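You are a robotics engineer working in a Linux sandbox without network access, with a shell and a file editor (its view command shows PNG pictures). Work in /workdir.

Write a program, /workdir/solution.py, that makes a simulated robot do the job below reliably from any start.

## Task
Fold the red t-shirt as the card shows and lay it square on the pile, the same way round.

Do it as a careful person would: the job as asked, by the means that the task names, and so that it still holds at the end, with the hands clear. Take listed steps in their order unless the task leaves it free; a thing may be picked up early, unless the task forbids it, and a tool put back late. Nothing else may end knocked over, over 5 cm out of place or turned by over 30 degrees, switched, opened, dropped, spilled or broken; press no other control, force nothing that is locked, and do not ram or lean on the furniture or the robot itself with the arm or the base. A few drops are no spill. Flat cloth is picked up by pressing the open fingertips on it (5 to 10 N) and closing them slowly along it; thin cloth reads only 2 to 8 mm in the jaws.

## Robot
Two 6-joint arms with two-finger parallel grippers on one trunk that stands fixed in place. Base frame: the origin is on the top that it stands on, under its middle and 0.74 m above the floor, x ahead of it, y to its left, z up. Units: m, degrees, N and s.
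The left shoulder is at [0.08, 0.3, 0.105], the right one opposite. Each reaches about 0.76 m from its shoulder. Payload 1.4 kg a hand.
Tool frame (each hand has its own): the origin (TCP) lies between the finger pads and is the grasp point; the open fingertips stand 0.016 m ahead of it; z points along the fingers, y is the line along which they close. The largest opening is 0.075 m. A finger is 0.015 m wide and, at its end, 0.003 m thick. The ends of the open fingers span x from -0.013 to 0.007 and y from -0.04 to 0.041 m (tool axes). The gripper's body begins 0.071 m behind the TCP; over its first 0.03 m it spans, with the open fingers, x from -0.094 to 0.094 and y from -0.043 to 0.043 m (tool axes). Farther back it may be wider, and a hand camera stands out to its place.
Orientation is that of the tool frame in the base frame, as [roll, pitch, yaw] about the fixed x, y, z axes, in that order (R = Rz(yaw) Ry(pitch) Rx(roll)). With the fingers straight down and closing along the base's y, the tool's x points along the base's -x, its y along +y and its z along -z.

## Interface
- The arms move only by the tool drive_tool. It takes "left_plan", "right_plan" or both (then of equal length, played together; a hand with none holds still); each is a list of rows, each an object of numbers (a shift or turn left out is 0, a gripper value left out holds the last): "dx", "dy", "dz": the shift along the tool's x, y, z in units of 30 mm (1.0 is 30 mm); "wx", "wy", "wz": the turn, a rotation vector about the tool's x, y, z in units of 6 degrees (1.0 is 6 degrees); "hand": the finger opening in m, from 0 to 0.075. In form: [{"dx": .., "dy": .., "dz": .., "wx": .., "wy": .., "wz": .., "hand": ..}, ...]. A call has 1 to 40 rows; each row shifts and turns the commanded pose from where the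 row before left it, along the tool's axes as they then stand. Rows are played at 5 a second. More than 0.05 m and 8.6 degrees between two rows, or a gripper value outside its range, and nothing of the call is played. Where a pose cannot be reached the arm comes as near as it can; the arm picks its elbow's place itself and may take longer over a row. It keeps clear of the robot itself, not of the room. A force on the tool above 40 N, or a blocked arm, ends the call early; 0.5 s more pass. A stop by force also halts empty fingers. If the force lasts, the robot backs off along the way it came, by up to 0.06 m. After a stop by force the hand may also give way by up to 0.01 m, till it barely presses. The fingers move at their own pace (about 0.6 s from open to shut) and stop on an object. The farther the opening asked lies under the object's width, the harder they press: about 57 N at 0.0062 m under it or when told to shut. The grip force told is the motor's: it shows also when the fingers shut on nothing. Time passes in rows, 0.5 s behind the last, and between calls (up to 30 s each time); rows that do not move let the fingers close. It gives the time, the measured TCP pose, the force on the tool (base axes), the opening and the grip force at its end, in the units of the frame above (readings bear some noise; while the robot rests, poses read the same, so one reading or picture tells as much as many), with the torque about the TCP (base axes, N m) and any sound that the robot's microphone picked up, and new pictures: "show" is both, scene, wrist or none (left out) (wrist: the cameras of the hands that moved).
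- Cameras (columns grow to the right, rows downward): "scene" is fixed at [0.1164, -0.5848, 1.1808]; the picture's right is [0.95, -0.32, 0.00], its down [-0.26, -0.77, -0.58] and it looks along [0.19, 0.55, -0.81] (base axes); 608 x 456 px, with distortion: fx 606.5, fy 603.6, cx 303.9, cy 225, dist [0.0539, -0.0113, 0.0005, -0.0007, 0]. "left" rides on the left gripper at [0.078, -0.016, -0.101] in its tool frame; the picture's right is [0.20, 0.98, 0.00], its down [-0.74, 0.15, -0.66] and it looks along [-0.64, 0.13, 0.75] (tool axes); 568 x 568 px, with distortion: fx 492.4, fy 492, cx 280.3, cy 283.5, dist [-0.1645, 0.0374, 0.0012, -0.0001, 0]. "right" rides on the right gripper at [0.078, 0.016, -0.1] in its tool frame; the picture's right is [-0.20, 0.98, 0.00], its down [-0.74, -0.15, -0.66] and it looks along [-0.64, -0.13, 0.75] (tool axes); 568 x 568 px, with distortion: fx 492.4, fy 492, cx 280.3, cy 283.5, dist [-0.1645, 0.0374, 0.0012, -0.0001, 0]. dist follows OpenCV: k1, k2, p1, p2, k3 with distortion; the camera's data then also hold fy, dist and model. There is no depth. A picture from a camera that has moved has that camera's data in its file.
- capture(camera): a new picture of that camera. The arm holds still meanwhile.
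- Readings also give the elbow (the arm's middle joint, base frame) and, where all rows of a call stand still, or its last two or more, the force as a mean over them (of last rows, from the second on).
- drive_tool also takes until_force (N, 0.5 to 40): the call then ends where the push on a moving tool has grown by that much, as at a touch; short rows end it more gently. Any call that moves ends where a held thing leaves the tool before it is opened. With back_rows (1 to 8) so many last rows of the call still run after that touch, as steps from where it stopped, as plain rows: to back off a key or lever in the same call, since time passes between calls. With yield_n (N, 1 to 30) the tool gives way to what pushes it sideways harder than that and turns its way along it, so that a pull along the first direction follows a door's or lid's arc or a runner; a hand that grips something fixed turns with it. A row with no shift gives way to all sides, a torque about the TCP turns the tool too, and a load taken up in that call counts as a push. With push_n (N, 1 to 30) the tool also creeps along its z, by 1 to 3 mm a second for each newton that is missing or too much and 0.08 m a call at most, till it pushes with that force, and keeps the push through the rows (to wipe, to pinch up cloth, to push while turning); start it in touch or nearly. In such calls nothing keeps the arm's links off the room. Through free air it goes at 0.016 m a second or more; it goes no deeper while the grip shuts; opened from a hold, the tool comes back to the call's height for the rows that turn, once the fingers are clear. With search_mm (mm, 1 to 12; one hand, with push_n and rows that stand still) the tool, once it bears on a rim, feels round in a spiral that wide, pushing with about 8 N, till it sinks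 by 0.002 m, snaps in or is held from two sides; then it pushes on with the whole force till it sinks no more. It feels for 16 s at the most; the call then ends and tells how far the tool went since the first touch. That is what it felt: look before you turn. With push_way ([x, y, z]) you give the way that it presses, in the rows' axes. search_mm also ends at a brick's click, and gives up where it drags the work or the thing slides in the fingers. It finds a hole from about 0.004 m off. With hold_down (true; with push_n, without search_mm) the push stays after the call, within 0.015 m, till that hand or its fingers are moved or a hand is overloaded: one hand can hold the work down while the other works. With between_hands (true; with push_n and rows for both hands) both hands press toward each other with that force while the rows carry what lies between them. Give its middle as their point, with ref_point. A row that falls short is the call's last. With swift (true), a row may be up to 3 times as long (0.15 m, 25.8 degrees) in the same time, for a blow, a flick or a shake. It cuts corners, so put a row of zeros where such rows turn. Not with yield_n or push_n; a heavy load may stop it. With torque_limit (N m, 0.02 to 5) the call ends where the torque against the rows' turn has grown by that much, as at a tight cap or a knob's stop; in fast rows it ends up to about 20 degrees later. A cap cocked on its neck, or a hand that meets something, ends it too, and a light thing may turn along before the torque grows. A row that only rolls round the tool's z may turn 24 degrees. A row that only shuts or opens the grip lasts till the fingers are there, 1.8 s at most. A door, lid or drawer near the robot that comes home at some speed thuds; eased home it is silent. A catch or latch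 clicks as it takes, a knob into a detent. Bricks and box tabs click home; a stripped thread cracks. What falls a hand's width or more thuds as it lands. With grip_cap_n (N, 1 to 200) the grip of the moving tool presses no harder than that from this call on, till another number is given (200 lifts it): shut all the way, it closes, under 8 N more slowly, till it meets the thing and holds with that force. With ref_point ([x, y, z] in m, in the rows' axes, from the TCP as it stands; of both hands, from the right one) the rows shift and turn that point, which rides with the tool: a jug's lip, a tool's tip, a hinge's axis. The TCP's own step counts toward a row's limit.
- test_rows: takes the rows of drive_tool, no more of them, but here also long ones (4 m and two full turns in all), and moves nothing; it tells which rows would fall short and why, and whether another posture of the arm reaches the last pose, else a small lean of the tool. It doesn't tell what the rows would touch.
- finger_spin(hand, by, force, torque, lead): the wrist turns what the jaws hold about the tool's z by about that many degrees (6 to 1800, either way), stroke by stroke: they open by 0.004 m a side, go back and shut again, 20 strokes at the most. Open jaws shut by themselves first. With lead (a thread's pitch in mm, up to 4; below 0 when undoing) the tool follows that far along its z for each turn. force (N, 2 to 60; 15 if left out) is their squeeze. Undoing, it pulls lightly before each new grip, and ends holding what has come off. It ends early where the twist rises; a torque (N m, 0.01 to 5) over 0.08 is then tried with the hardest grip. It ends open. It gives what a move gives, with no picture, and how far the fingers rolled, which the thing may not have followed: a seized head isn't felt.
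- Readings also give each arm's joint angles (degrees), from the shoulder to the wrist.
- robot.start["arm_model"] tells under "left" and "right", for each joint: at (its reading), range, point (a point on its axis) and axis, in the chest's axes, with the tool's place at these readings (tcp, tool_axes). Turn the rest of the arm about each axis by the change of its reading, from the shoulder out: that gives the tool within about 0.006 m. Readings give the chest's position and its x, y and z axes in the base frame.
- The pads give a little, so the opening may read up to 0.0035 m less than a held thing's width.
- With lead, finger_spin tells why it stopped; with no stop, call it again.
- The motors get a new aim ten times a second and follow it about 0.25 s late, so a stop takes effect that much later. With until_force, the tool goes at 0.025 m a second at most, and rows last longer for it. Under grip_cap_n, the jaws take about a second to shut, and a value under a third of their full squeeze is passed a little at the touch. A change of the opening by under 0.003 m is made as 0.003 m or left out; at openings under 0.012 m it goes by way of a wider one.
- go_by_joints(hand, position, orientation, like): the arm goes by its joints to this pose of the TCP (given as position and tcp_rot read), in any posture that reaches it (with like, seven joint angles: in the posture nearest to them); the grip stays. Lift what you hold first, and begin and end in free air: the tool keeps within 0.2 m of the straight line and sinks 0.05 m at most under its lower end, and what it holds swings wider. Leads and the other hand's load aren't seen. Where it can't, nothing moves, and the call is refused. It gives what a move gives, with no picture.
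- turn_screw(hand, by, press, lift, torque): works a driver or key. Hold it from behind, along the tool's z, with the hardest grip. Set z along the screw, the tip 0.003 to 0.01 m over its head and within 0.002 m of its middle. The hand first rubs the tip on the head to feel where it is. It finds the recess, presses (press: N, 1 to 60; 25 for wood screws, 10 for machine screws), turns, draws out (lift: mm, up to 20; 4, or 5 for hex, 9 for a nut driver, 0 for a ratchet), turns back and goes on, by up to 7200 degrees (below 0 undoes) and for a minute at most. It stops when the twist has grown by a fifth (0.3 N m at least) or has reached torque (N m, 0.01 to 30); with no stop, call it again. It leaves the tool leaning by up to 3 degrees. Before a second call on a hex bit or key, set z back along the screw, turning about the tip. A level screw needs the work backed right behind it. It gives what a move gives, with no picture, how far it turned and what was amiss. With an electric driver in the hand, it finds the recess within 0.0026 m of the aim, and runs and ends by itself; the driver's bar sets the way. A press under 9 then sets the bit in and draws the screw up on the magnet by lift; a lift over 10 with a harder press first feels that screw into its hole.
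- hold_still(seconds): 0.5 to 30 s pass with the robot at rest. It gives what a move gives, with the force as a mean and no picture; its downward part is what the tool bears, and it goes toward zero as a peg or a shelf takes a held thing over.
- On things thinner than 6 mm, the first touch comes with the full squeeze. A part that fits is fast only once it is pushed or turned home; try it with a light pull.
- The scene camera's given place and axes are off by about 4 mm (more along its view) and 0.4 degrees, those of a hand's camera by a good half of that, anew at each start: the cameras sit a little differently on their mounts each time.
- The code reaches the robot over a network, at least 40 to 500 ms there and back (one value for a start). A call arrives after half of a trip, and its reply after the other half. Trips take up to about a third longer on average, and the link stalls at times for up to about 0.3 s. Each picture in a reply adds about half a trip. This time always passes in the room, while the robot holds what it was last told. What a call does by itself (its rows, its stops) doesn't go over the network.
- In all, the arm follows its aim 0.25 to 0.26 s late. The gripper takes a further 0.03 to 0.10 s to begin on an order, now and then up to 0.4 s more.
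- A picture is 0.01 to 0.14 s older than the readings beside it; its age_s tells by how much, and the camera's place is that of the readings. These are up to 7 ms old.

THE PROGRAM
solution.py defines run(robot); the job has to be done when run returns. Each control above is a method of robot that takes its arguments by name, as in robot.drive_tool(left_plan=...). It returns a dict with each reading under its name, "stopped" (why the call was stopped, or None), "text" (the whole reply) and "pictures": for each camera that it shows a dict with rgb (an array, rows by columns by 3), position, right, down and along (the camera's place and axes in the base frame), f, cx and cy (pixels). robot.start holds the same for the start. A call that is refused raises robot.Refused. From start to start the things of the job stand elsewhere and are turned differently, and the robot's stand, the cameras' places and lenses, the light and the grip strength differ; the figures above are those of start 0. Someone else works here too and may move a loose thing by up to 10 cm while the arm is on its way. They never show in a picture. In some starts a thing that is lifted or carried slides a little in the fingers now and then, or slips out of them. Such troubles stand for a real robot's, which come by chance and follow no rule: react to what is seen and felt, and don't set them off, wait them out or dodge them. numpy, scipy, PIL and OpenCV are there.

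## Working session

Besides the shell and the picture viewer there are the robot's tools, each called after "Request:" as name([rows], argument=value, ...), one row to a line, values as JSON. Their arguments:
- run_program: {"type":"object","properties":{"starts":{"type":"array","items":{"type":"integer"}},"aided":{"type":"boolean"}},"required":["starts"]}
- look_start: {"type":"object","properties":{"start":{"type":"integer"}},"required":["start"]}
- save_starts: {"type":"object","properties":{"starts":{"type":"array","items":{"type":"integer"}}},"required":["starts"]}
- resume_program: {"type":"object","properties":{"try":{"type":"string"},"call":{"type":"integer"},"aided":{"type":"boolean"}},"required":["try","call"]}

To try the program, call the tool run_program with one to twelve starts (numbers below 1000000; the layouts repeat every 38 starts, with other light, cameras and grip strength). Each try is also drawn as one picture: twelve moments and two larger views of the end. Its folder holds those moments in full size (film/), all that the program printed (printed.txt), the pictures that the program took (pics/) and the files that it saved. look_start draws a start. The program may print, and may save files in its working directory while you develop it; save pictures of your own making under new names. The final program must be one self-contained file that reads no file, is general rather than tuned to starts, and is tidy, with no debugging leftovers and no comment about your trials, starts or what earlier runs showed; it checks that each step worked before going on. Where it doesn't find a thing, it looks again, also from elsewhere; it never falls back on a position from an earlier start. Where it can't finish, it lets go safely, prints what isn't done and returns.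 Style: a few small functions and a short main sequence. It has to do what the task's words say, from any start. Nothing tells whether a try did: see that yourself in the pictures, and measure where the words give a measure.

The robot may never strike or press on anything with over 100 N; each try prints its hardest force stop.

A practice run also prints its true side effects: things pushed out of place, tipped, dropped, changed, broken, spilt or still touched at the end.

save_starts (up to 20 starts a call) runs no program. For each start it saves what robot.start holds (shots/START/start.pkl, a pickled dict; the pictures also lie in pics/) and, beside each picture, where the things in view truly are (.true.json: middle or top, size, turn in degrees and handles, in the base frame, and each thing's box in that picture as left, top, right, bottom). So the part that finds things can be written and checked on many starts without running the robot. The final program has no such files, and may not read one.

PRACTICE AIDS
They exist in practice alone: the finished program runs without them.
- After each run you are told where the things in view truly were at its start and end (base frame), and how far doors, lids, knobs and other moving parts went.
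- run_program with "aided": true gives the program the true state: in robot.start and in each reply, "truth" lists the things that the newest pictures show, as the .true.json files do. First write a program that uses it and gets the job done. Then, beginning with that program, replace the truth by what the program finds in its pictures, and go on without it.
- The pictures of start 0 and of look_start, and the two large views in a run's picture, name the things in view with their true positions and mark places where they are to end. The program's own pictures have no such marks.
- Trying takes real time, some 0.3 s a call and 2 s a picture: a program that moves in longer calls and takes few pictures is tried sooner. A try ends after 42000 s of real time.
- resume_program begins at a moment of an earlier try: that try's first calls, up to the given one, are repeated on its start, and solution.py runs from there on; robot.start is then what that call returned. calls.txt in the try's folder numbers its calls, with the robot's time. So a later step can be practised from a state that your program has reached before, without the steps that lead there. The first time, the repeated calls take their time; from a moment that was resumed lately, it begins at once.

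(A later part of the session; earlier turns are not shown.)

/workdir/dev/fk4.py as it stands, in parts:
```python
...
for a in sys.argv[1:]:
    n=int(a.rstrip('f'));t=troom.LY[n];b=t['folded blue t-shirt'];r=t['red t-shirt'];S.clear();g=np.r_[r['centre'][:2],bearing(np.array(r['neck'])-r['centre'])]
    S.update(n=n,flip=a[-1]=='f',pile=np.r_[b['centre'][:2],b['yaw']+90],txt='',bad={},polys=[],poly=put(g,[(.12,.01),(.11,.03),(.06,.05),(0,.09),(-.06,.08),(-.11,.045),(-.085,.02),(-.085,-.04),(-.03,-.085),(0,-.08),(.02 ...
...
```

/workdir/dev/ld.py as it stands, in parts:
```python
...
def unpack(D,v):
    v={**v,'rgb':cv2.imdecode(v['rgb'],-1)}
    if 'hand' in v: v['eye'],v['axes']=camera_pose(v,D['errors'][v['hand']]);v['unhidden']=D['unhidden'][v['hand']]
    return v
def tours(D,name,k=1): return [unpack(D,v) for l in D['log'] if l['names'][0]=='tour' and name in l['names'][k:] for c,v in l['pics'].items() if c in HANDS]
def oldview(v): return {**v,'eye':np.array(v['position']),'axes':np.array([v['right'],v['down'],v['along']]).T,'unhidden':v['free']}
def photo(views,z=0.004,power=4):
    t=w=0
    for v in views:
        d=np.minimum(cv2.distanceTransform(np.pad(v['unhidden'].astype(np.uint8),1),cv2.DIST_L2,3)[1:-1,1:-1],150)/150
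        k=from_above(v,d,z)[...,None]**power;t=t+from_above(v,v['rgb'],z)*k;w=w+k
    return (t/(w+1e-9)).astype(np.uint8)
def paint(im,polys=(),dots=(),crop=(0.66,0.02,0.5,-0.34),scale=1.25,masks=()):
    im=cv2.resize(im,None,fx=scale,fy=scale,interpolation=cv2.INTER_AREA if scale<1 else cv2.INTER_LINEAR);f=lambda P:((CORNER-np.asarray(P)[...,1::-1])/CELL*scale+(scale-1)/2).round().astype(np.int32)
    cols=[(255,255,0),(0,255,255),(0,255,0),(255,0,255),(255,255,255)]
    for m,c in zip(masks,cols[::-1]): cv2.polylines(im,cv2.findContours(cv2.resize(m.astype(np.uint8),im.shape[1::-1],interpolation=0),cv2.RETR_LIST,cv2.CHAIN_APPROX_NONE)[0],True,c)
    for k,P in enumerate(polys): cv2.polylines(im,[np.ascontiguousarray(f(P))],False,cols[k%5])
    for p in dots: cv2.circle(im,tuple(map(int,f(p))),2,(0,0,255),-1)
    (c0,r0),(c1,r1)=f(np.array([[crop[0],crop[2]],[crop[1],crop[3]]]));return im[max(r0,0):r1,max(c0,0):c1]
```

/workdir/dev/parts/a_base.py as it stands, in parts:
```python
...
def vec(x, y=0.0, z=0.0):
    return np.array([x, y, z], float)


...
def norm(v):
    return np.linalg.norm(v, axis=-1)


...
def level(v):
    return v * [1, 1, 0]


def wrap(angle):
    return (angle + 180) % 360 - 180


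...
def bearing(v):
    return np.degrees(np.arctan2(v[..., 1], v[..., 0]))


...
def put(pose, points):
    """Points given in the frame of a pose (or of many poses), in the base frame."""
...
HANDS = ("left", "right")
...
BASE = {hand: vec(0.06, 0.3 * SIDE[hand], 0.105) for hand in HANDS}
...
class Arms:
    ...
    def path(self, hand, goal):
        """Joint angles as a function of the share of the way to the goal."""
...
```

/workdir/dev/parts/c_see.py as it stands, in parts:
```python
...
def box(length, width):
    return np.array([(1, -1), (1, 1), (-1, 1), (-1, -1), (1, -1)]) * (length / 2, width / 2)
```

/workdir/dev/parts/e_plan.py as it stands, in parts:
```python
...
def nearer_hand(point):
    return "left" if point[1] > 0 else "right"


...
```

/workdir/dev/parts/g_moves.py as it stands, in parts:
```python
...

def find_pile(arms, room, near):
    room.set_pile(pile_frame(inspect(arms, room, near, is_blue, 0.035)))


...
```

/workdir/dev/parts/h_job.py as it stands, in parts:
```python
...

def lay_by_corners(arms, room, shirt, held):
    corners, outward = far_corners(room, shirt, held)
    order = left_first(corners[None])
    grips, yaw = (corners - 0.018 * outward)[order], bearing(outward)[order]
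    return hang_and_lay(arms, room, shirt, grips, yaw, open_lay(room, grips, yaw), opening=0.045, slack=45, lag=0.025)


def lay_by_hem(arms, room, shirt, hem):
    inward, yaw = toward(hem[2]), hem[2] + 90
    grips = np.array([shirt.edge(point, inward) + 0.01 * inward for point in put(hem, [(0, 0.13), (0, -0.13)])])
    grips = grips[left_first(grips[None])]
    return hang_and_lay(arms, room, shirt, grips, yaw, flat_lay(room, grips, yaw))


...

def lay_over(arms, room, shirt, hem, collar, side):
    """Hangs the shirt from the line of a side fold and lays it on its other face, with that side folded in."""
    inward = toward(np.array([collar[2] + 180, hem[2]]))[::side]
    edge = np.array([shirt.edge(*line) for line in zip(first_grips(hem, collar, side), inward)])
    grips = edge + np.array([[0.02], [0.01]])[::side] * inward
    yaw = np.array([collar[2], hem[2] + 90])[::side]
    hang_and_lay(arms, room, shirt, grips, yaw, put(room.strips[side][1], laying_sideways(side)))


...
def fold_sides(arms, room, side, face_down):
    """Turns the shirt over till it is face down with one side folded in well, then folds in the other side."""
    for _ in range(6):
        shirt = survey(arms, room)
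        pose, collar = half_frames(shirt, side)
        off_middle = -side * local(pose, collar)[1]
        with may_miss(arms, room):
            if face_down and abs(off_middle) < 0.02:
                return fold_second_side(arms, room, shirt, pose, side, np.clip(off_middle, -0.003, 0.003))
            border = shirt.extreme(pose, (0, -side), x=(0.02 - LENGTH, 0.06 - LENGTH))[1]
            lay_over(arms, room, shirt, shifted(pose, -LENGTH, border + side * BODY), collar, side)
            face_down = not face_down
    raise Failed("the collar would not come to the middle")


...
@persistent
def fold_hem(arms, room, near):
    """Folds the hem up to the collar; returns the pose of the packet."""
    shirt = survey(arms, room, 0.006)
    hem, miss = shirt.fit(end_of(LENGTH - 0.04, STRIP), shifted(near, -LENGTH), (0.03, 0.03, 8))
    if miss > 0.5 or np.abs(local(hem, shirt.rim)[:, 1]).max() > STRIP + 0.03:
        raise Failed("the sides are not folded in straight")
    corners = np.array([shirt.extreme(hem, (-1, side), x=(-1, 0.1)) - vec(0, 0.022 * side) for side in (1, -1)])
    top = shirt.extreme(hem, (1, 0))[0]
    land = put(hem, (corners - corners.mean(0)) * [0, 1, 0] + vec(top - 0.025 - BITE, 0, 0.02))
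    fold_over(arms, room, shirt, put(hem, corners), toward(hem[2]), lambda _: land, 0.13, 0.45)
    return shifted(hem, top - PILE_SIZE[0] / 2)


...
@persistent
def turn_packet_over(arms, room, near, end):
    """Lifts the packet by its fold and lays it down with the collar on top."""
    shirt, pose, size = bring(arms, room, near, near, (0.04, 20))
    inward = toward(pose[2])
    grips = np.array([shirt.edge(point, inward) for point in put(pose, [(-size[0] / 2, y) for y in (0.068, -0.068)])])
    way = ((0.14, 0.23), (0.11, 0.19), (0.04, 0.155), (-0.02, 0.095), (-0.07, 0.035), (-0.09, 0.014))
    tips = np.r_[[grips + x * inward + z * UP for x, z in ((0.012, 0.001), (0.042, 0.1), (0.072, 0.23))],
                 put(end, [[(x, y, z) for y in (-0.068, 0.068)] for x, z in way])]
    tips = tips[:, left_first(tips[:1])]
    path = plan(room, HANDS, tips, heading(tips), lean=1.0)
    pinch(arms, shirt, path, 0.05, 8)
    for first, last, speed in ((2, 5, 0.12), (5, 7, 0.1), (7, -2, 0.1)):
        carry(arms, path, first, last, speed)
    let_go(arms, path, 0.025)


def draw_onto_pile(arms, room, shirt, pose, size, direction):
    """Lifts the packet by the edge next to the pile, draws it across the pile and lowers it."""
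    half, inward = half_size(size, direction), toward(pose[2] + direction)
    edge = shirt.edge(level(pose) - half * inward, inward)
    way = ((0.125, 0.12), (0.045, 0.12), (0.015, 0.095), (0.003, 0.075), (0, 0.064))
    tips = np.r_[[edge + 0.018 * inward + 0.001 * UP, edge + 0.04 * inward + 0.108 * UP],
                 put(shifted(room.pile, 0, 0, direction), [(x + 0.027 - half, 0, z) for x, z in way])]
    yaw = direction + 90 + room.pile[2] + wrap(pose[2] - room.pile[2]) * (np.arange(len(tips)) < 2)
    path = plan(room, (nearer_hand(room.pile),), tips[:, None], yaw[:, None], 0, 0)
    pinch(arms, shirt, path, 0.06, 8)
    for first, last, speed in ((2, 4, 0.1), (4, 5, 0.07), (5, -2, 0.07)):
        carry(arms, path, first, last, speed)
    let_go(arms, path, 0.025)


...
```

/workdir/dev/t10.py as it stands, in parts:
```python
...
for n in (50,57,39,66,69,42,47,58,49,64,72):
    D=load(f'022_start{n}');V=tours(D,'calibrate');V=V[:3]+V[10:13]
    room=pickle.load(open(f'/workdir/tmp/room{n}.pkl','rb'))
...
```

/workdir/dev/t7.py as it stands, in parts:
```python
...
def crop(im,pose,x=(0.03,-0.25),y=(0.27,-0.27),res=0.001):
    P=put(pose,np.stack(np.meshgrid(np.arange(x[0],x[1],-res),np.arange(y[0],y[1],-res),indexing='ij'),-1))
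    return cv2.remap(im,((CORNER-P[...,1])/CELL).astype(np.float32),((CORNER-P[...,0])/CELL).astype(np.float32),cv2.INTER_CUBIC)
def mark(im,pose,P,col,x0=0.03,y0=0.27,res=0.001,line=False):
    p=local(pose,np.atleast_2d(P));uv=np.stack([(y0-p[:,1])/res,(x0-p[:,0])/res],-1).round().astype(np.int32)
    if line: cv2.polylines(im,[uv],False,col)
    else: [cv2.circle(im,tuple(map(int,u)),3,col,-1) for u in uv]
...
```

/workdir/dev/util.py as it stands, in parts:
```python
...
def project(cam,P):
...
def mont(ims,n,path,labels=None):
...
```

View /workdir/runs/023_start94/film.png

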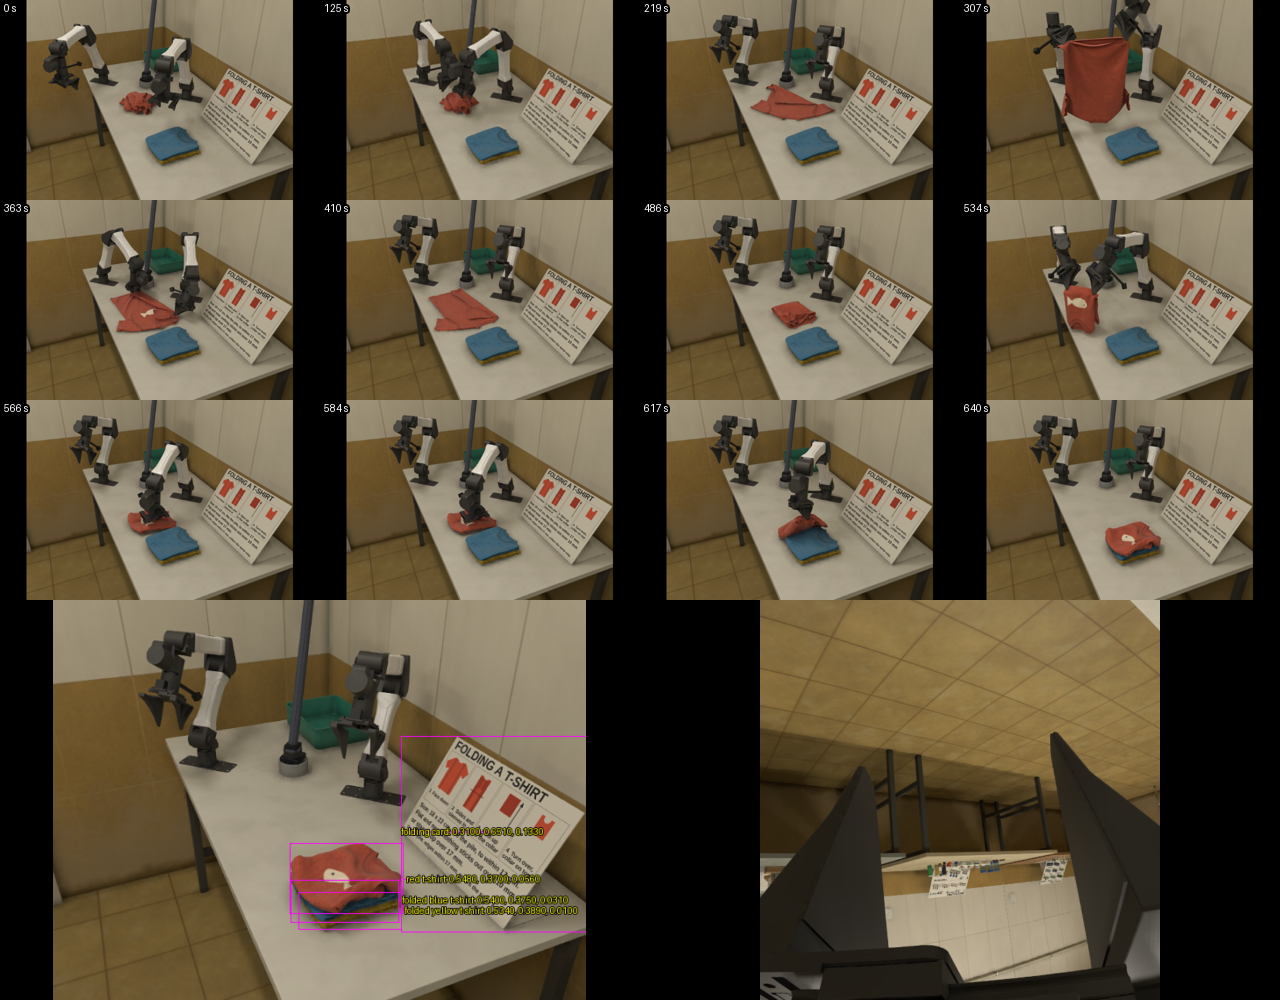

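```bash
cd /workdir/dev; cat > vw.py <<'E'
from ld import *
from util import project
from t7 import crop,mark
import functools
load=functools.lru_cache(14)(load)
def looks(D):
    """groups of tour pictures between manipulations: dict(n, what, views(packed), truth, after)"""
    out=[];last='start'
    for l in D['log']:
        if l['names'][0]=='tour':
            if 'calibrate' in l['names'] or 'find_pile' in l['names']: continue
            if not out or out[-1]['closed']: out.append(dict(n=l['n'],after=last,views=[],closed=False,truth=None))
            out[-1]['views']+=[v for c,v in l['pics'].items() if c in HANDS]
            for t in l['truth'] or []:
                if t.get('name','').startswith('red'): out[-1]['truth']=t
        elif 'tour' not in l['names']:
            if out: out[-1]['closed']=True
            for k in ('lay_by_corners','lay_by_hem','lay_over','fold_second_side','fold_hem','slide','turn_packet_over','draw_onto_pile','smooth','comb'):
                if k in l['names']: last=k.replace('lay_by_','').replace('fold_','')
    return out
def top(D,L,z=.004,box_=(.62,.0,.48,-.3),scale=.8,paths=True):
    V=[unpack(D,v) for v in L['views']];P=[p for p in D.get('paths',[]) if p['n']>=L['n']][:1]
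    return paint(photo(V,z),[P[0]['tips'][1:-2,i] for i in range(len(P[0]['hands']))] if P and paths else [],P[0]['tips'][1] if P and paths else [],crop=box_,scale=scale)
def scene(D,l,size=300,centre=None,half=.36):
    v=unpack(D,l['pics']['scene']);c=vec(.33,.08,.12) if centre is None else centre
    u=project(v,c);r=v['f']*half/((c-v['position'])@v['along'])
    M=np.array([[2*r/size,0,u[0]-r],[0,2*r/size,u[1]-r]]);return cv2.warpAffine(v['rgb'],M,(size,size),flags=cv2.INTER_CUBIC|cv2.WARP_INVERSE_MAP)
def runs(no): return sorted([p.split('/')[-1] for p in glob.glob(f'/workdir/runs/{no:03d}_start*')],key=lambda s:int(s.split('start')[1]))
def show(ims,n,lab=None,name='t'): mont(ims,n,f'/workdir/tmp/{name}.png',lab)
E
python3 - <<'E'
import sys;sys.path.insert(0,'/workdir/dev')
from vw import *
D=load('023_start94');print([t.keys() for l in D['log'][60:80] for t in l['truth'] or []][:1]);
for r in runs(23):
    D=load(r);print(r[9:],int(r[9:])%38,' '.join('%s'%(L['after'][:5]) for L in looks(D)))
E
for n in 79 83 92 104 82 107 86 88 96 87 110; do echo -n "$n: "; grep -E "tighten<hang_and_lay [0-9]|fit<spread|fit<flat|half_frames<" ../runs/023_start$n/notes.txt | sed -E 's/ +tighten<hang_and_lay /T/; s/ +fit<spread_out \[.*\] /h/; s/ +fit<flat_frames \[.*\] /f/; s/ +half_frames<fold_sides side (-?1) off /o/' | tr '\n' ' '; echo; done
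```

```text
[dict_keys(['name', 'centre', 'corners', 'top_z', 'own_corners', 'lies_open', 'neck'])]
79 3 start corne hem lay_o lay_o secon
82 6 start corne corne corne
83 7 start corne hem lay_o lay_o secon
86 10 start
87 11 start corne hem lay_o lay_o lay_o lay_o lay_o lay_o
88 12 start corne hem
92 16 start corne corne corne
94 18 start corne corne corne hem lay_o lay_o secon hem slide turn_ slide slide draw_
96 20 start corne hem lay_o lay_o secon hem slide turn_ slide slide slide slide
104 28 start
107 31 start corne corne hem lay_o lay_o lay_o lay_o lay_o lay_o
110 34 start corne hem hem lay_o lay_o lay_o lay_o lay_o lay_o
79: h0.608 T0.437 h0.024 T0.283 f0.032 f0.159 T0.395 o0.005 T0.409 o-0.02 
83: h0.606 T0.439 h0.09 T0.282 f0.143 f0.159 T0.392 o0.007 T0.402 o0.003 
92: h0.612 T0.295 h0.29 T0.486 h0.301 T0.492 h0.177 
104: h0.573 T0.437 
82: h0.576 T0.324 h0.343 T0.377 h0.304 T0.515 h0.291 T0.485 
107: h0.612 T0.401 h0.307 T0.299 h0.23 T0.298 f0.157 f0.177 T0.382 o0.029 o0.031 o0.033 o0.035 o0.03 o0.028 T0.36 
86: h0.609 T0.435 
88: h0.586 T0.437 h0.073 T0.283 f0.116 f0.174 T0.36 
96: h0.614 T0.431 h0.1 T0.296 f0.147 f0.08 T0.389 o0.004 T0.384 o0.009 
87: h0.556 T0.457 h0.148 T0.28 f0.16 f0.33 T0.405 o0.032 T0.378 o0.034 T0.38 o0.037 T0.368 o0.053 T0.382 o0.035 T0.371 o0.043 T0.377 
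110: h0.562 T0.441 h0.165 f0.193 f0.445 h0.178 T0.281 f0.107 f0.307 T0.4 o0.03 T0.399 o0.037 T0.395 o0.037 T0.397 o0.041 T0.398 o0.034 T0.389 o0.046 T0.382 
```

```bash
cd /workdir/dev; python3 - <<'E'
from vw import *
ims=[];lab=[]
for r in runs(23):
    D=load(r);L=looks(D)
    if len(L)>1:
        V=[unpack(D,v) for v in L[1]['views']];t=L[1]['truth'];K=np.array(t['own_corners']+[t['neck']])
        ims.append(paint(photo(V),dots=K,crop=(.6,.0,.42,-.26),scale=.9));lab.append(r[9:])
show(ims,4,lab)
E
```

```text
(no output)
```

View /workdir/tmp/t.png

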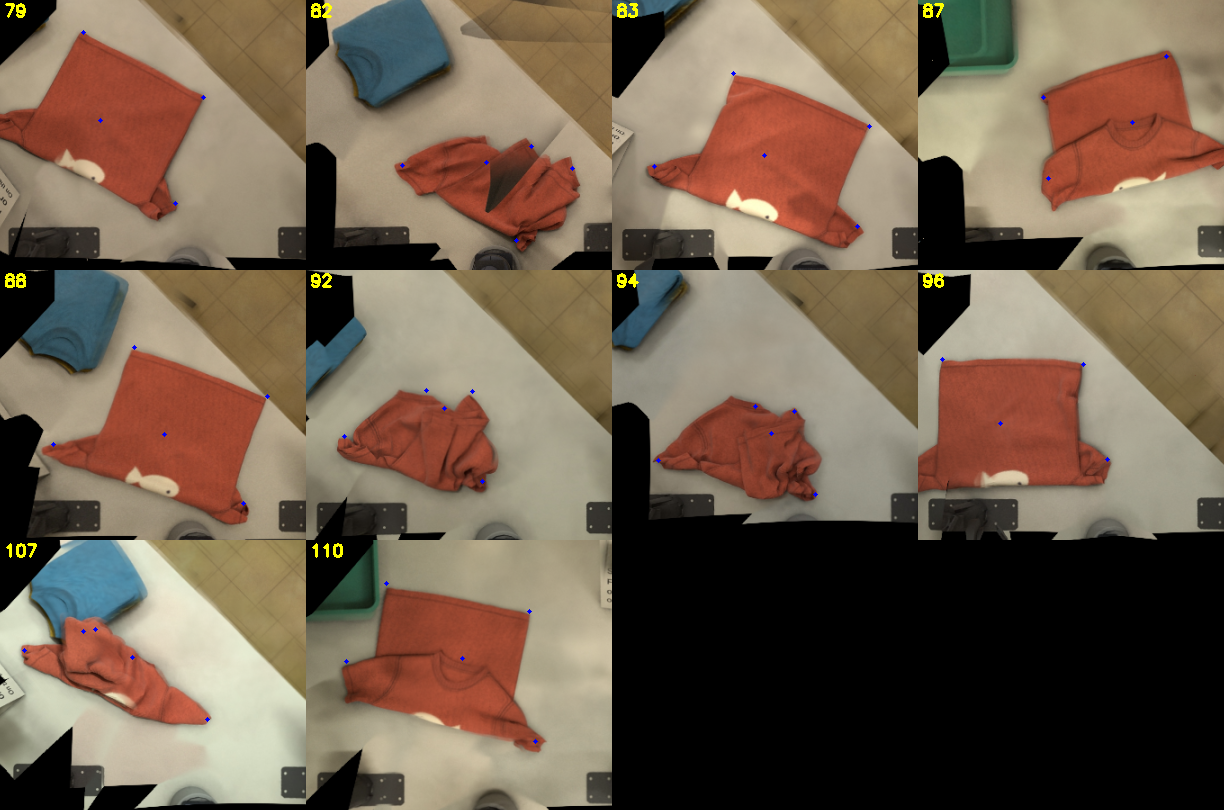

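```bash
cd /workdir/dev; python3 - <<'E'
from vw import *
ims=[];lab=[]
for n in (82,92,94,107):
    D=load(f'023_start{n}');L=looks(D)
    for k in range(4):
        V=[unpack(D,v) for v in L[k]['views']];t=L[k]['truth'];K=np.array(t['own_corners']+[t['neck']]);P=[p for p in D['paths'] if p['n']>=L[k]['n']][:1]
        G=P[0]['tips'][1] if P else []
        ims.append(paint(photo(V),[put(np.r_[g[:2],0],box(.012,.012)) for g in G],dots=K,crop=(.55,.0,.45,-.22),scale=.9));lab.append('%d %s'%(n,L[k]['after']))
show(ims,4,lab)
E
```

```text
(no output)
```

View /workdir/tmp/t.png

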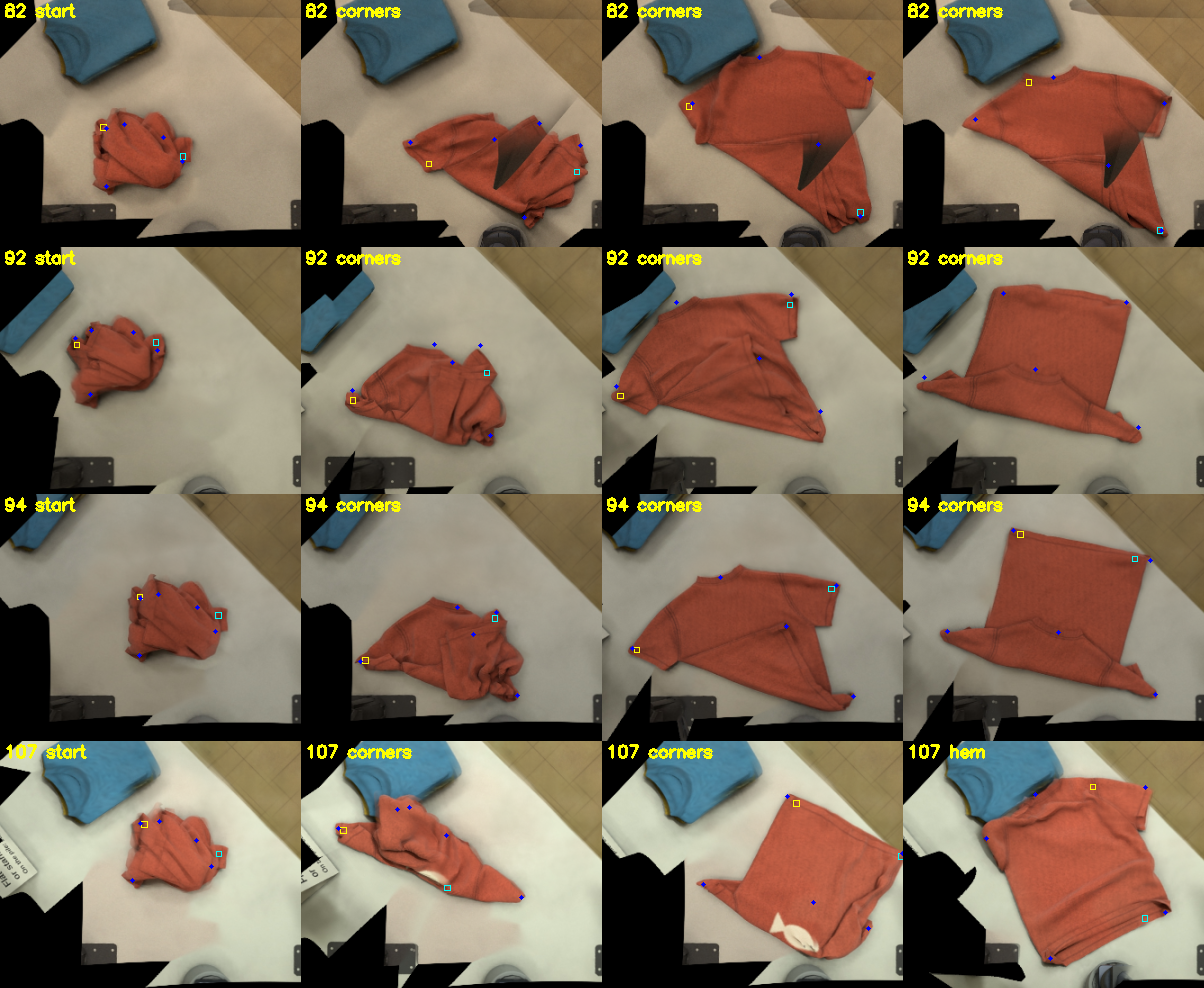

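```bash
cd /workdir/dev; cat >> vw.py <<'E'
def sheet(D,L,box_=(.55,.0,.42,-.28),scale=.85,z=.004,truth=True):
    V=[unpack(D,v) for v in L['views']];t=L['truth'];K=np.array(t['own_corners']+[t['neck']]) if t and truth else [];P=[p for p in D.get('paths',[]) if p['n']>=L['n']][:1]
    return paint(photo(V,z),[put(np.r_[g[:2],0],box(.012,.012)) for g in (P[0]['tips'][1] if P else [])],dots=K,crop=box_,scale=scale)
def table(no,rows,n=4,**k):
    ims=[];lab=[]
    for s,ks in rows:
        D=load(f'{no:03d}_start{s}');L=looks(D)
        for i in ks: ims.append(sheet(D,L[i],**k));lab.append('%d %d %s'%(s,i,L[i]['after']))
    show(ims,n,lab)
E
python3 - <<'E'
from vw import *
table(23,[(79,[2,3,4,5]),(83,[2,3,4,5]),(94,[4,5,6,7]),(96,[2,3,4,5])],box_=(.58,.02,.44,-.26))
E
```

```text
(no output)
```

View /workdir/tmp/t.png

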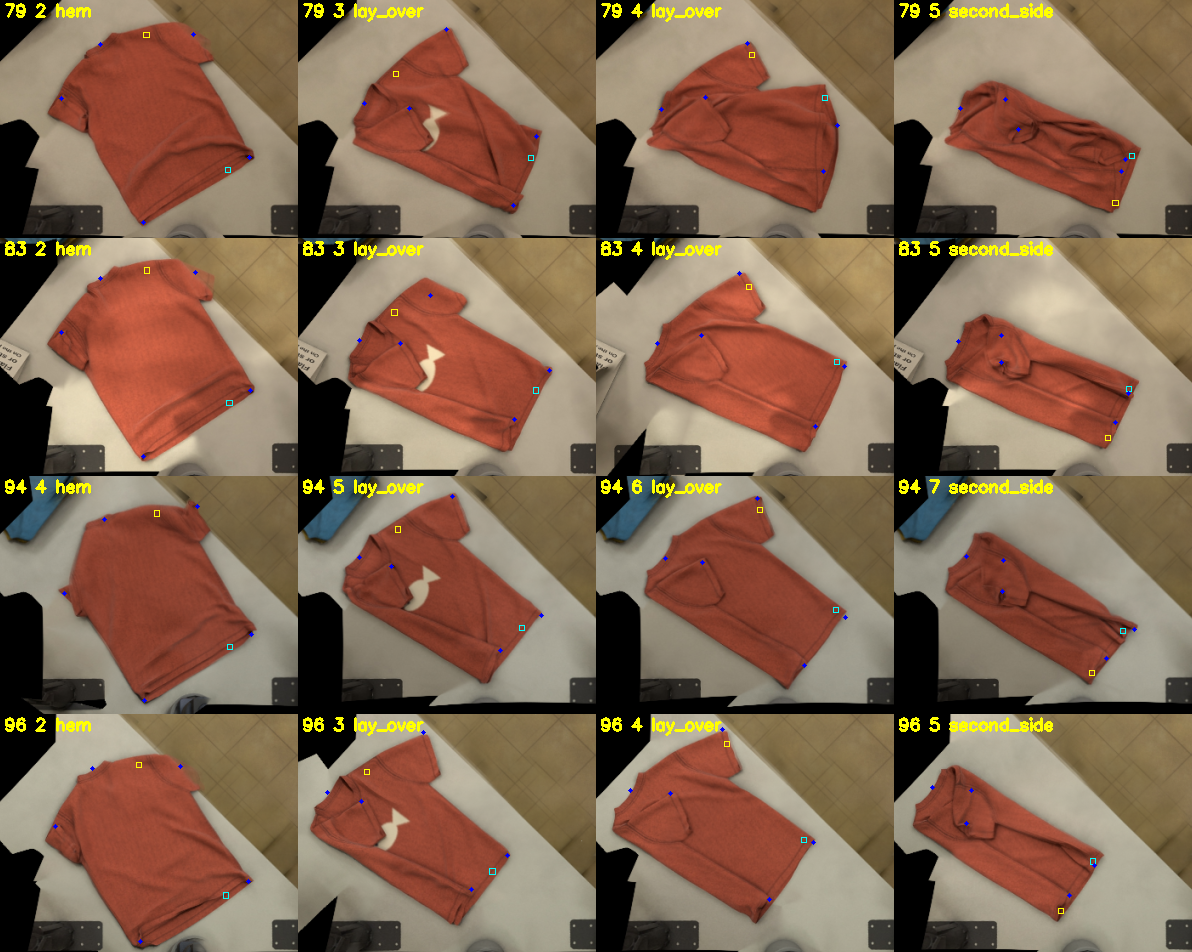

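```bash
cd /workdir/dev; cat >> vw.py <<'E'
def near(D,L,half=.17,z=.012,ang=None,res=.001):
    V=[unpack(D,v) for v in L['views']];t=L['truth'];K=np.array(t['own_corners']+[t['neck']]);c=np.array(t['centre']);g=np.r_[c[:2],bearing(K[4]-c) if ang is None else ang]
    z=z+(.042 if c[2]>.04 else 0);im=crop(photo(V,z),g,(half,-half),(half*.88,-half*.88),res);m=lambda P,c,**k:mark(im,g,P,c,half,half*.88,res,**k)
    m(K[:2],(0,255,0));m(K[2:4],(0,0,255));m(K[4],(255,0,255));C=np.array(t['corners']);m(np.r_[C,C[:1]],(255,255,255),line=True)
    for p in [p for p in D.get('paths',[]) if p['n']>=L['n']][:1]: m(p['tips'][1],(255,255,0))
    s=sorted([norm(C[1]-C[0]),norm(C[2]-C[1])]);cv2.putText(im,'%dx%d h%d'%(s[1]*1e3,s[0]*1e3,t['top_z']*1e3),(4,im.shape[0]-6),0,.55,(0,0,0),2);return im
E
python3 - <<'E'
from vw import *
ims=[];lab=[]
for s,ks in ((94,range(8,14)),(96,range(6,12))):
    D=load(f'023_start{s}');L=looks(D)
    for i in ks:
        if i<len(L): ims.append(near(D,L[i]));lab.append('%d %d %s'%(s,i,L[i]['after']))
show(ims,4,lab);print(L[7]['truth'])
E
grep -E "packet_frame|climb|flip_pl" ../runs/023_start96/notes.txt | cut -c1-100
```

```text
{'name': 'red t-shirt', 'centre': [0.292, 0.149, 0.012], 'corners': [[0.164, 0.102, 0.008], [0.347, 0.031, 0.009], [0.407, 0.197, 0.023], [0.214, 0.273, 0.011]], 'top_z': 0.038, 'own_corners': [[0.211, 0.263, 0.009], [0.204, 0.144, 0.018], [0.28, 0.211, 0.005], [0.288, 0.132, 0.023]], 'lies_open': 0.28, 'neck': [0.187, 0.199, 0.002]}
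    flip_places<fold_and_stack [0.28, 0.15, 160.0] [0.36, 0.15, 0.0]
    fit<packet_frame [0.338, 0.274, 56.611] 0.405
    fit<packet_frame [0.336, 0.264, 57.491] 0.116
    packet_frame<find_packet [0.336, 0.264, 57.491] [0.2, 0.192]
    fit<packet_frame [0.282, 0.156, 156.72] 0.287
    fit<packet_frame [0.283, 0.155, 159.12] 0.108
    packet_frame<find_packet [0.282, 0.156, 159.12] [0.209, 0.188]
    fit<packet_frame [0.283, 0.157, 156.12] 0.294
    fit<packet_frame [0.283, 0.156, 159.12] 0.105
    packet_frame<find_packet [0.283, 0.156, 159.12] [0.208, 0.188]
    climb_start<lay_on_pile [0.493, 0.327, 165.14] 90.0
    fit<packet_frame [0.35, 0.153, 5.08] 0.265
    fit<packet_frame [0.35, 0.154, 3.0] 0.204
    packet_frame<find_packet [0.351, 0.153, 3.0] [0.223, 0.191]
    fit<packet_frame [0.478, 0.314, 163.34] 0.306
    fit<packet_frame [0.474, 0.314, 161.86] 0.187
    packet_frame<find_packet [0.474, 0.315, 161.86] [0.229, 0.19]
    fit<packet_frame [0.482, 0.316, 163.62] 0.312
    fit<packet_frame [0.478, 0.316, 162.74] 0.188
    packet_frame<find_packet [0.478, 0.316, 162.74] [0.229, 0.191]
    fit<packet_frame [0.484, 0.315, 164.78] 0.309
    fit<packet_frame [0.481, 0.316, 163.26] 0.182
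    packet_frame<find_packet [0.481, 0.316, 163.26] [0.229, 0.191]
    fit<packet_frame [0.485, 0.316, 163.94] 0.316
    fit<packet_frame [0.481, 0.316, 162.78] 0.183
    packet_frame<find_packet [0.481, 0.317, 162.78] [0.229, 0.191]
```

View /workdir/tmp/t.png

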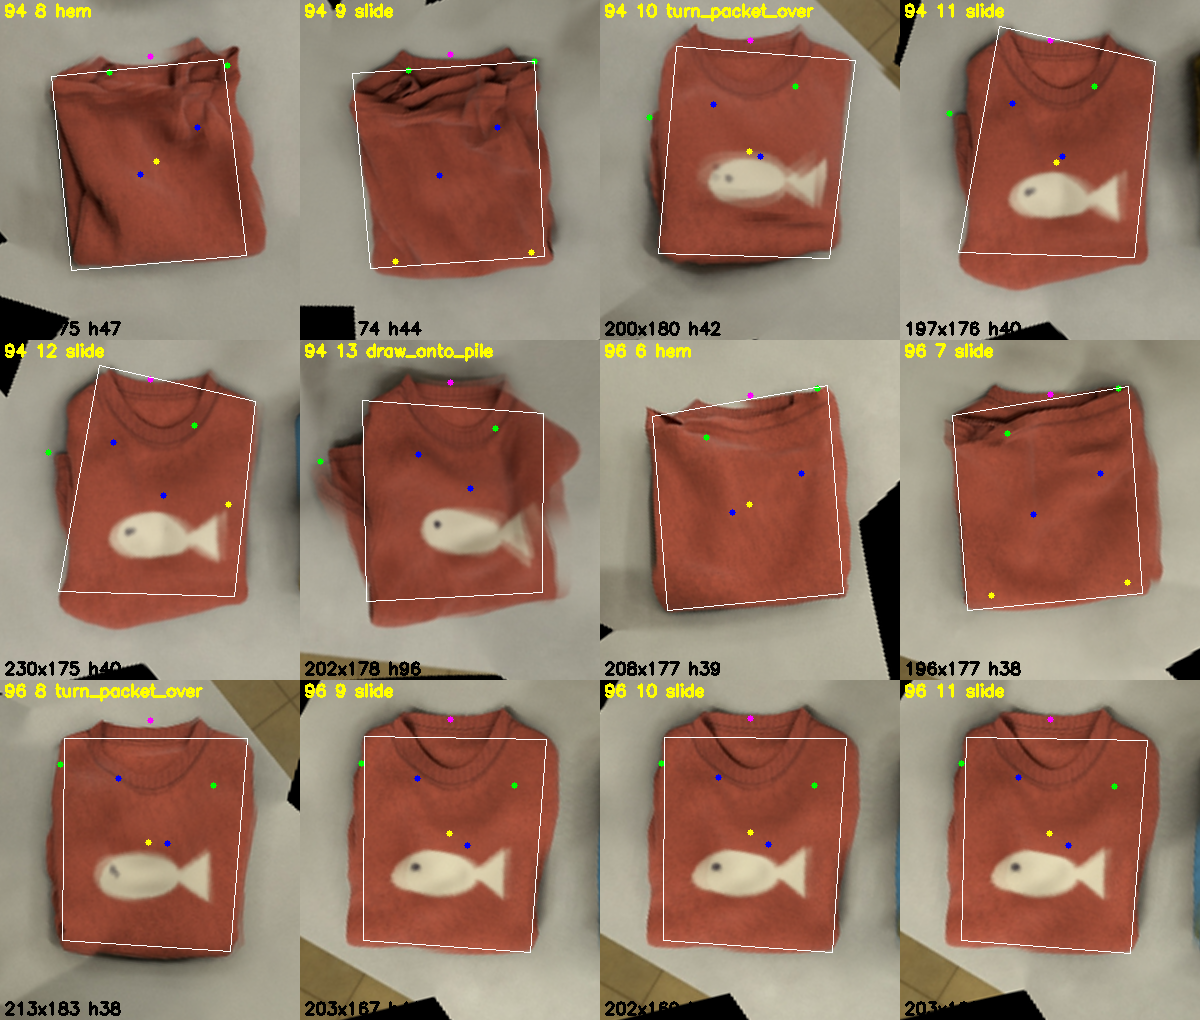

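```bash
cd /workdir/dev; python3 - <<'E'
from vw import *
D=load('023_start94');ims=[];lab=[]
for l in D['log']:
    if 'scene' in l['pics'] and ('turn_packet_over' in l['names'] or 'draw_onto_pile' in l['names']):
        c=vec(.36,.1,.08) if 'turn_packet_over' in l['names'] else vec(.5,.32,.06)
        ims.append(scene(D,l,300,c,.22));lab.append('%d %s'%(l['n'],l['names'][0]))
show(ims,5,lab)
E
grep -E "draw_onto" ../runs/023_start94/notes.txt | cut -c1-150;  grep -E "slide<" ../runs/023_start96/notes.txt | grep -v park | cut -c1-120 | sed -n 5,12p
```

```text
#273 press_on<pinch<draw_onto_pile t=611 real=2 rows=6 l[448, 261, 88] e[0, 3, -3] F[-6, 1, -2] o0.0598
#274 press_on<pinch<draw_onto_pile t=612 real=9 rows=5 l[447, 258, 5] e[-1, 1, 4] F[4, -1, 14] o0.0596
#275 pinch<draw_onto_pile<lay_on_pile t=614 real=25 rows=3 l[442, 256, 15] e[-6, -2, -6] F[0, -1, -2] o0.0070
#276 carry<draw_onto_pile<lay_on_pile t=617 real=34 rows=11 l[503, 333, 116] e[-2, 1, -4] F[-7, 0, -4] o0.0070
#277 carry<draw_onto_pile<lay_on_pile t=619 real=27 rows=6 l[552, 395, 115] e[-4, 1, -5] F[-1, -1, 0] o0.0068
#278 carry<draw_onto_pile<lay_on_pile t=621 real=25 rows=6 l[581, 430, 62] e[-3, 1, -2] F[-4, -2, 0] o0.0068
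#279 let_go<draw_onto_pile<lay_on_pile t=623 real=18 rows=5S l[583, 435, 167] e[-1, 6, 3] F[6, 1, 3] o0.0248
#280 park<let_go<draw_onto_pile t=625 real=2 rows=8S l[249, 302, 201] e[1, 0, 0] F[1, 1, 2] o0.0749 r[253, -296, 205] e[1, 1, -2] F[1, 1, 0] o0.0749
#211 press_on<slide<bring t=535 real=2 rows=6S l[351, 155, 83] e[0, 1, -7] F[-3, 2, -1] o0.0750
#212 press_on<slide<bring t=537 real=12 rows=5 l[350, 154, 5] e[-1, 0, 5] F[1, -2, 14] o0.0749
#213 slide<bring<lay_on_pile t=543 real=94 rows=24 l[480, 317, 5] e[-12, -10, 5] F[-3, -3, 6] o0.0750
#214 slide<bring<lay_on_pile t=544 real=23 rows=3S l[494, 324, 100] e[1, -3, 0] F[3, 0, 1] o0.0750
#220 press_on<slide<bring t=560 real=2 rows=7S l[477, 315, 88] e[3, 0, -2] F[-5, -1, -1] o0.0750
#221 press_on<slide<bring t=563 real=12 rows=5 l[475, 317, 5] e[1, 3, 5] F[2, 2, 12] o0.0749
#222 slide<bring<lay_on_pile t=565 real=36 rows=8 l[480, 321, 5] e[-13, -6, 5] F[-4, -3, 8] o0.0749
#223 slide<bring<lay_on_pile t=567 real=19 rows=3S l[492, 326, 101] e[-1, -1, 1] F[6, 0, 2] o0.0750
```

View /workdir/tmp/t.png

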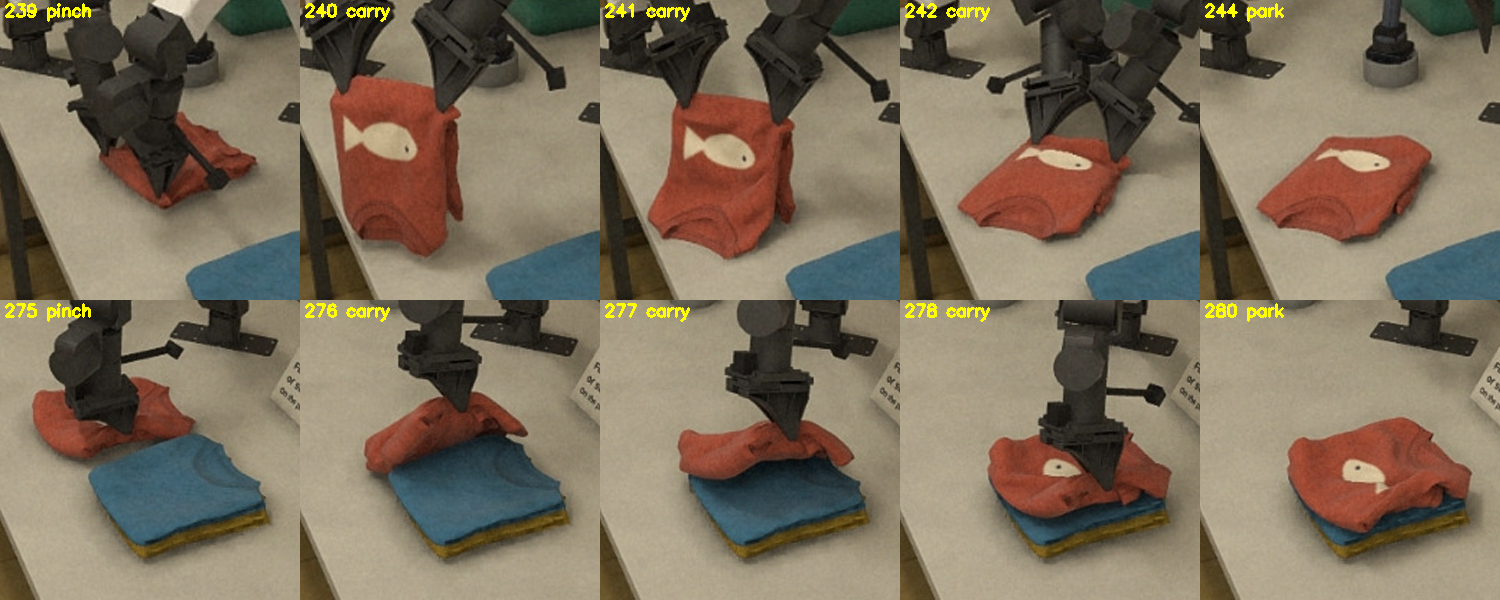

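View /workdir/tmp/card.png

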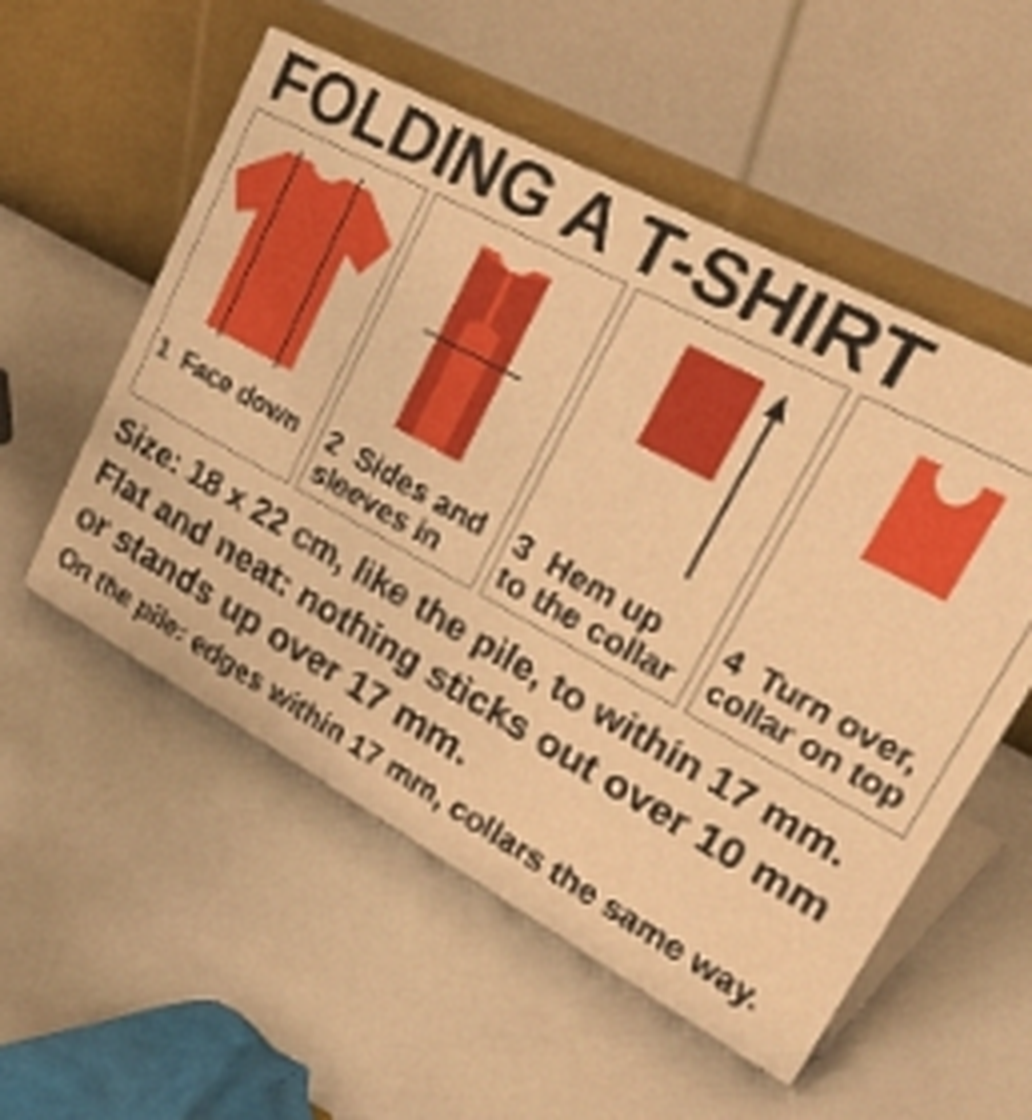

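```bash
cd /workdir/runs; ls 021_start18 021_start18/pics | head -30 | tr '\n' ' '; cd ../dev; python3 - <<'E'
from vw import *
rows=[]
for n in range(38):
    b=troom.LY[n]['folded blue t-shirt'];p=np.r_[b['centre'][:2],b['yaw']+90];near_=nearer_hand(p);far=HANDS[near_=='left']
    C=put(p,[(-.1,.065),(-.1,-.065)]);d=norm(level(C-BASE[far]))
    rows.append((round(d.min(),2),n,round(p[0],2),round(p[1],2),int(wrap(p[2])),round(norm(level(put(p,(-.1,0))-BASE[near_])),2)))
print(*['%.2f:%d(%.2f,%.2f,%d|%.2f)'%r for r in sorted(rows)])
ims=[];lab=[]
for r in range(15,22):
    F=sorted(glob.glob(f'/workdir/runs/{r:03d}_start18/film/*'));print(r,len(F),end='; ')
E
```

```text
021_start18: calls.txt film film.png log.pkl moves.txt pics printed.txt solution.py  021_start18/pics: 175_left.json 175_left.png 176_left.json 176_left.png 176_scene.json 176_scene.png 177_left.json 177_left.png 178_scene.json 178_scene.png 179_left.json 179_left.png 180_left.json 180_left.png 181_left.json 181_left.png 183_left.json 183_left.png 183_right.json 0.56:6(0.47,0.22,116|0.49) 0.59:31(0.48,0.24,122|0.49) 0.62:25(0.48,0.26,125|0.49) 0.62:28(0.39,0.28,158|0.43) 0.63:10(0.47,0.25,141|0.50) 0.68:1(0.56,0.30,116|0.55) 0.68:12(0.50,0.26,157|0.54) 0.68:30(0.51,0.31,134|0.52) 0.69:0(0.48,0.32,142|0.51) 0.69:14(0.50,0.30,143|0.52) 0.70:5(0.46,0.38,126|0.46) 0.70:8(0.56,0.28,133|0.58) 0.71:29(0.45,0.42,115|0.43) 0.73:15(0.57,0.29,141|0.60) 0.73:16(0.45,0.42,135|0.46) 0.73:23(0.56,0.32,135|0.57) 0.73:36(0.51,0.35,144|0.53) 0.74:19(0.50,0.33,158|0.53) 0.75:11(0.19,-0.54,-25|0.21) 0.76:18(0.54,0.38,139|0.56) 0.76:33(0.56,0.37,134|0.57) 0.77:2(0.60,0.40,105|0.57) 0.77:7(0.62,0.33,131|0.63) 0.77:32(0.59,0.36,129|0.60) 0.78:13(0.58,0.40,119|0.57) 0.78:22(0.60,0.35,136|0.62) 0.79:17(0.62,0.39,111|0.60) 0.79:37(0.59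,0.33,153|0.62) 0.80:3(0.57,0.44,119|0.56) 0.80:24(0.56,0.37,158|0.59) 0.80:26(0.20,-0.59,-19|0.26) 0.81:27(0.56,0.38,155|0.59) 0.81:34(0.16,-0.50,35|0.26) 0.82:4(0.55,0.38,169|0.59) 0.83:35(0.61,0.39,143|0.63) 0.84:9(0.63,0.43,128|0.63) 0.85:21(0.62,0.43,138|0.64) 0.94:20(0.56,0.54,162|0.63)
15 12; 16 12; 17 12; 18 12; 19 12; 20 12; 21 12; 
```

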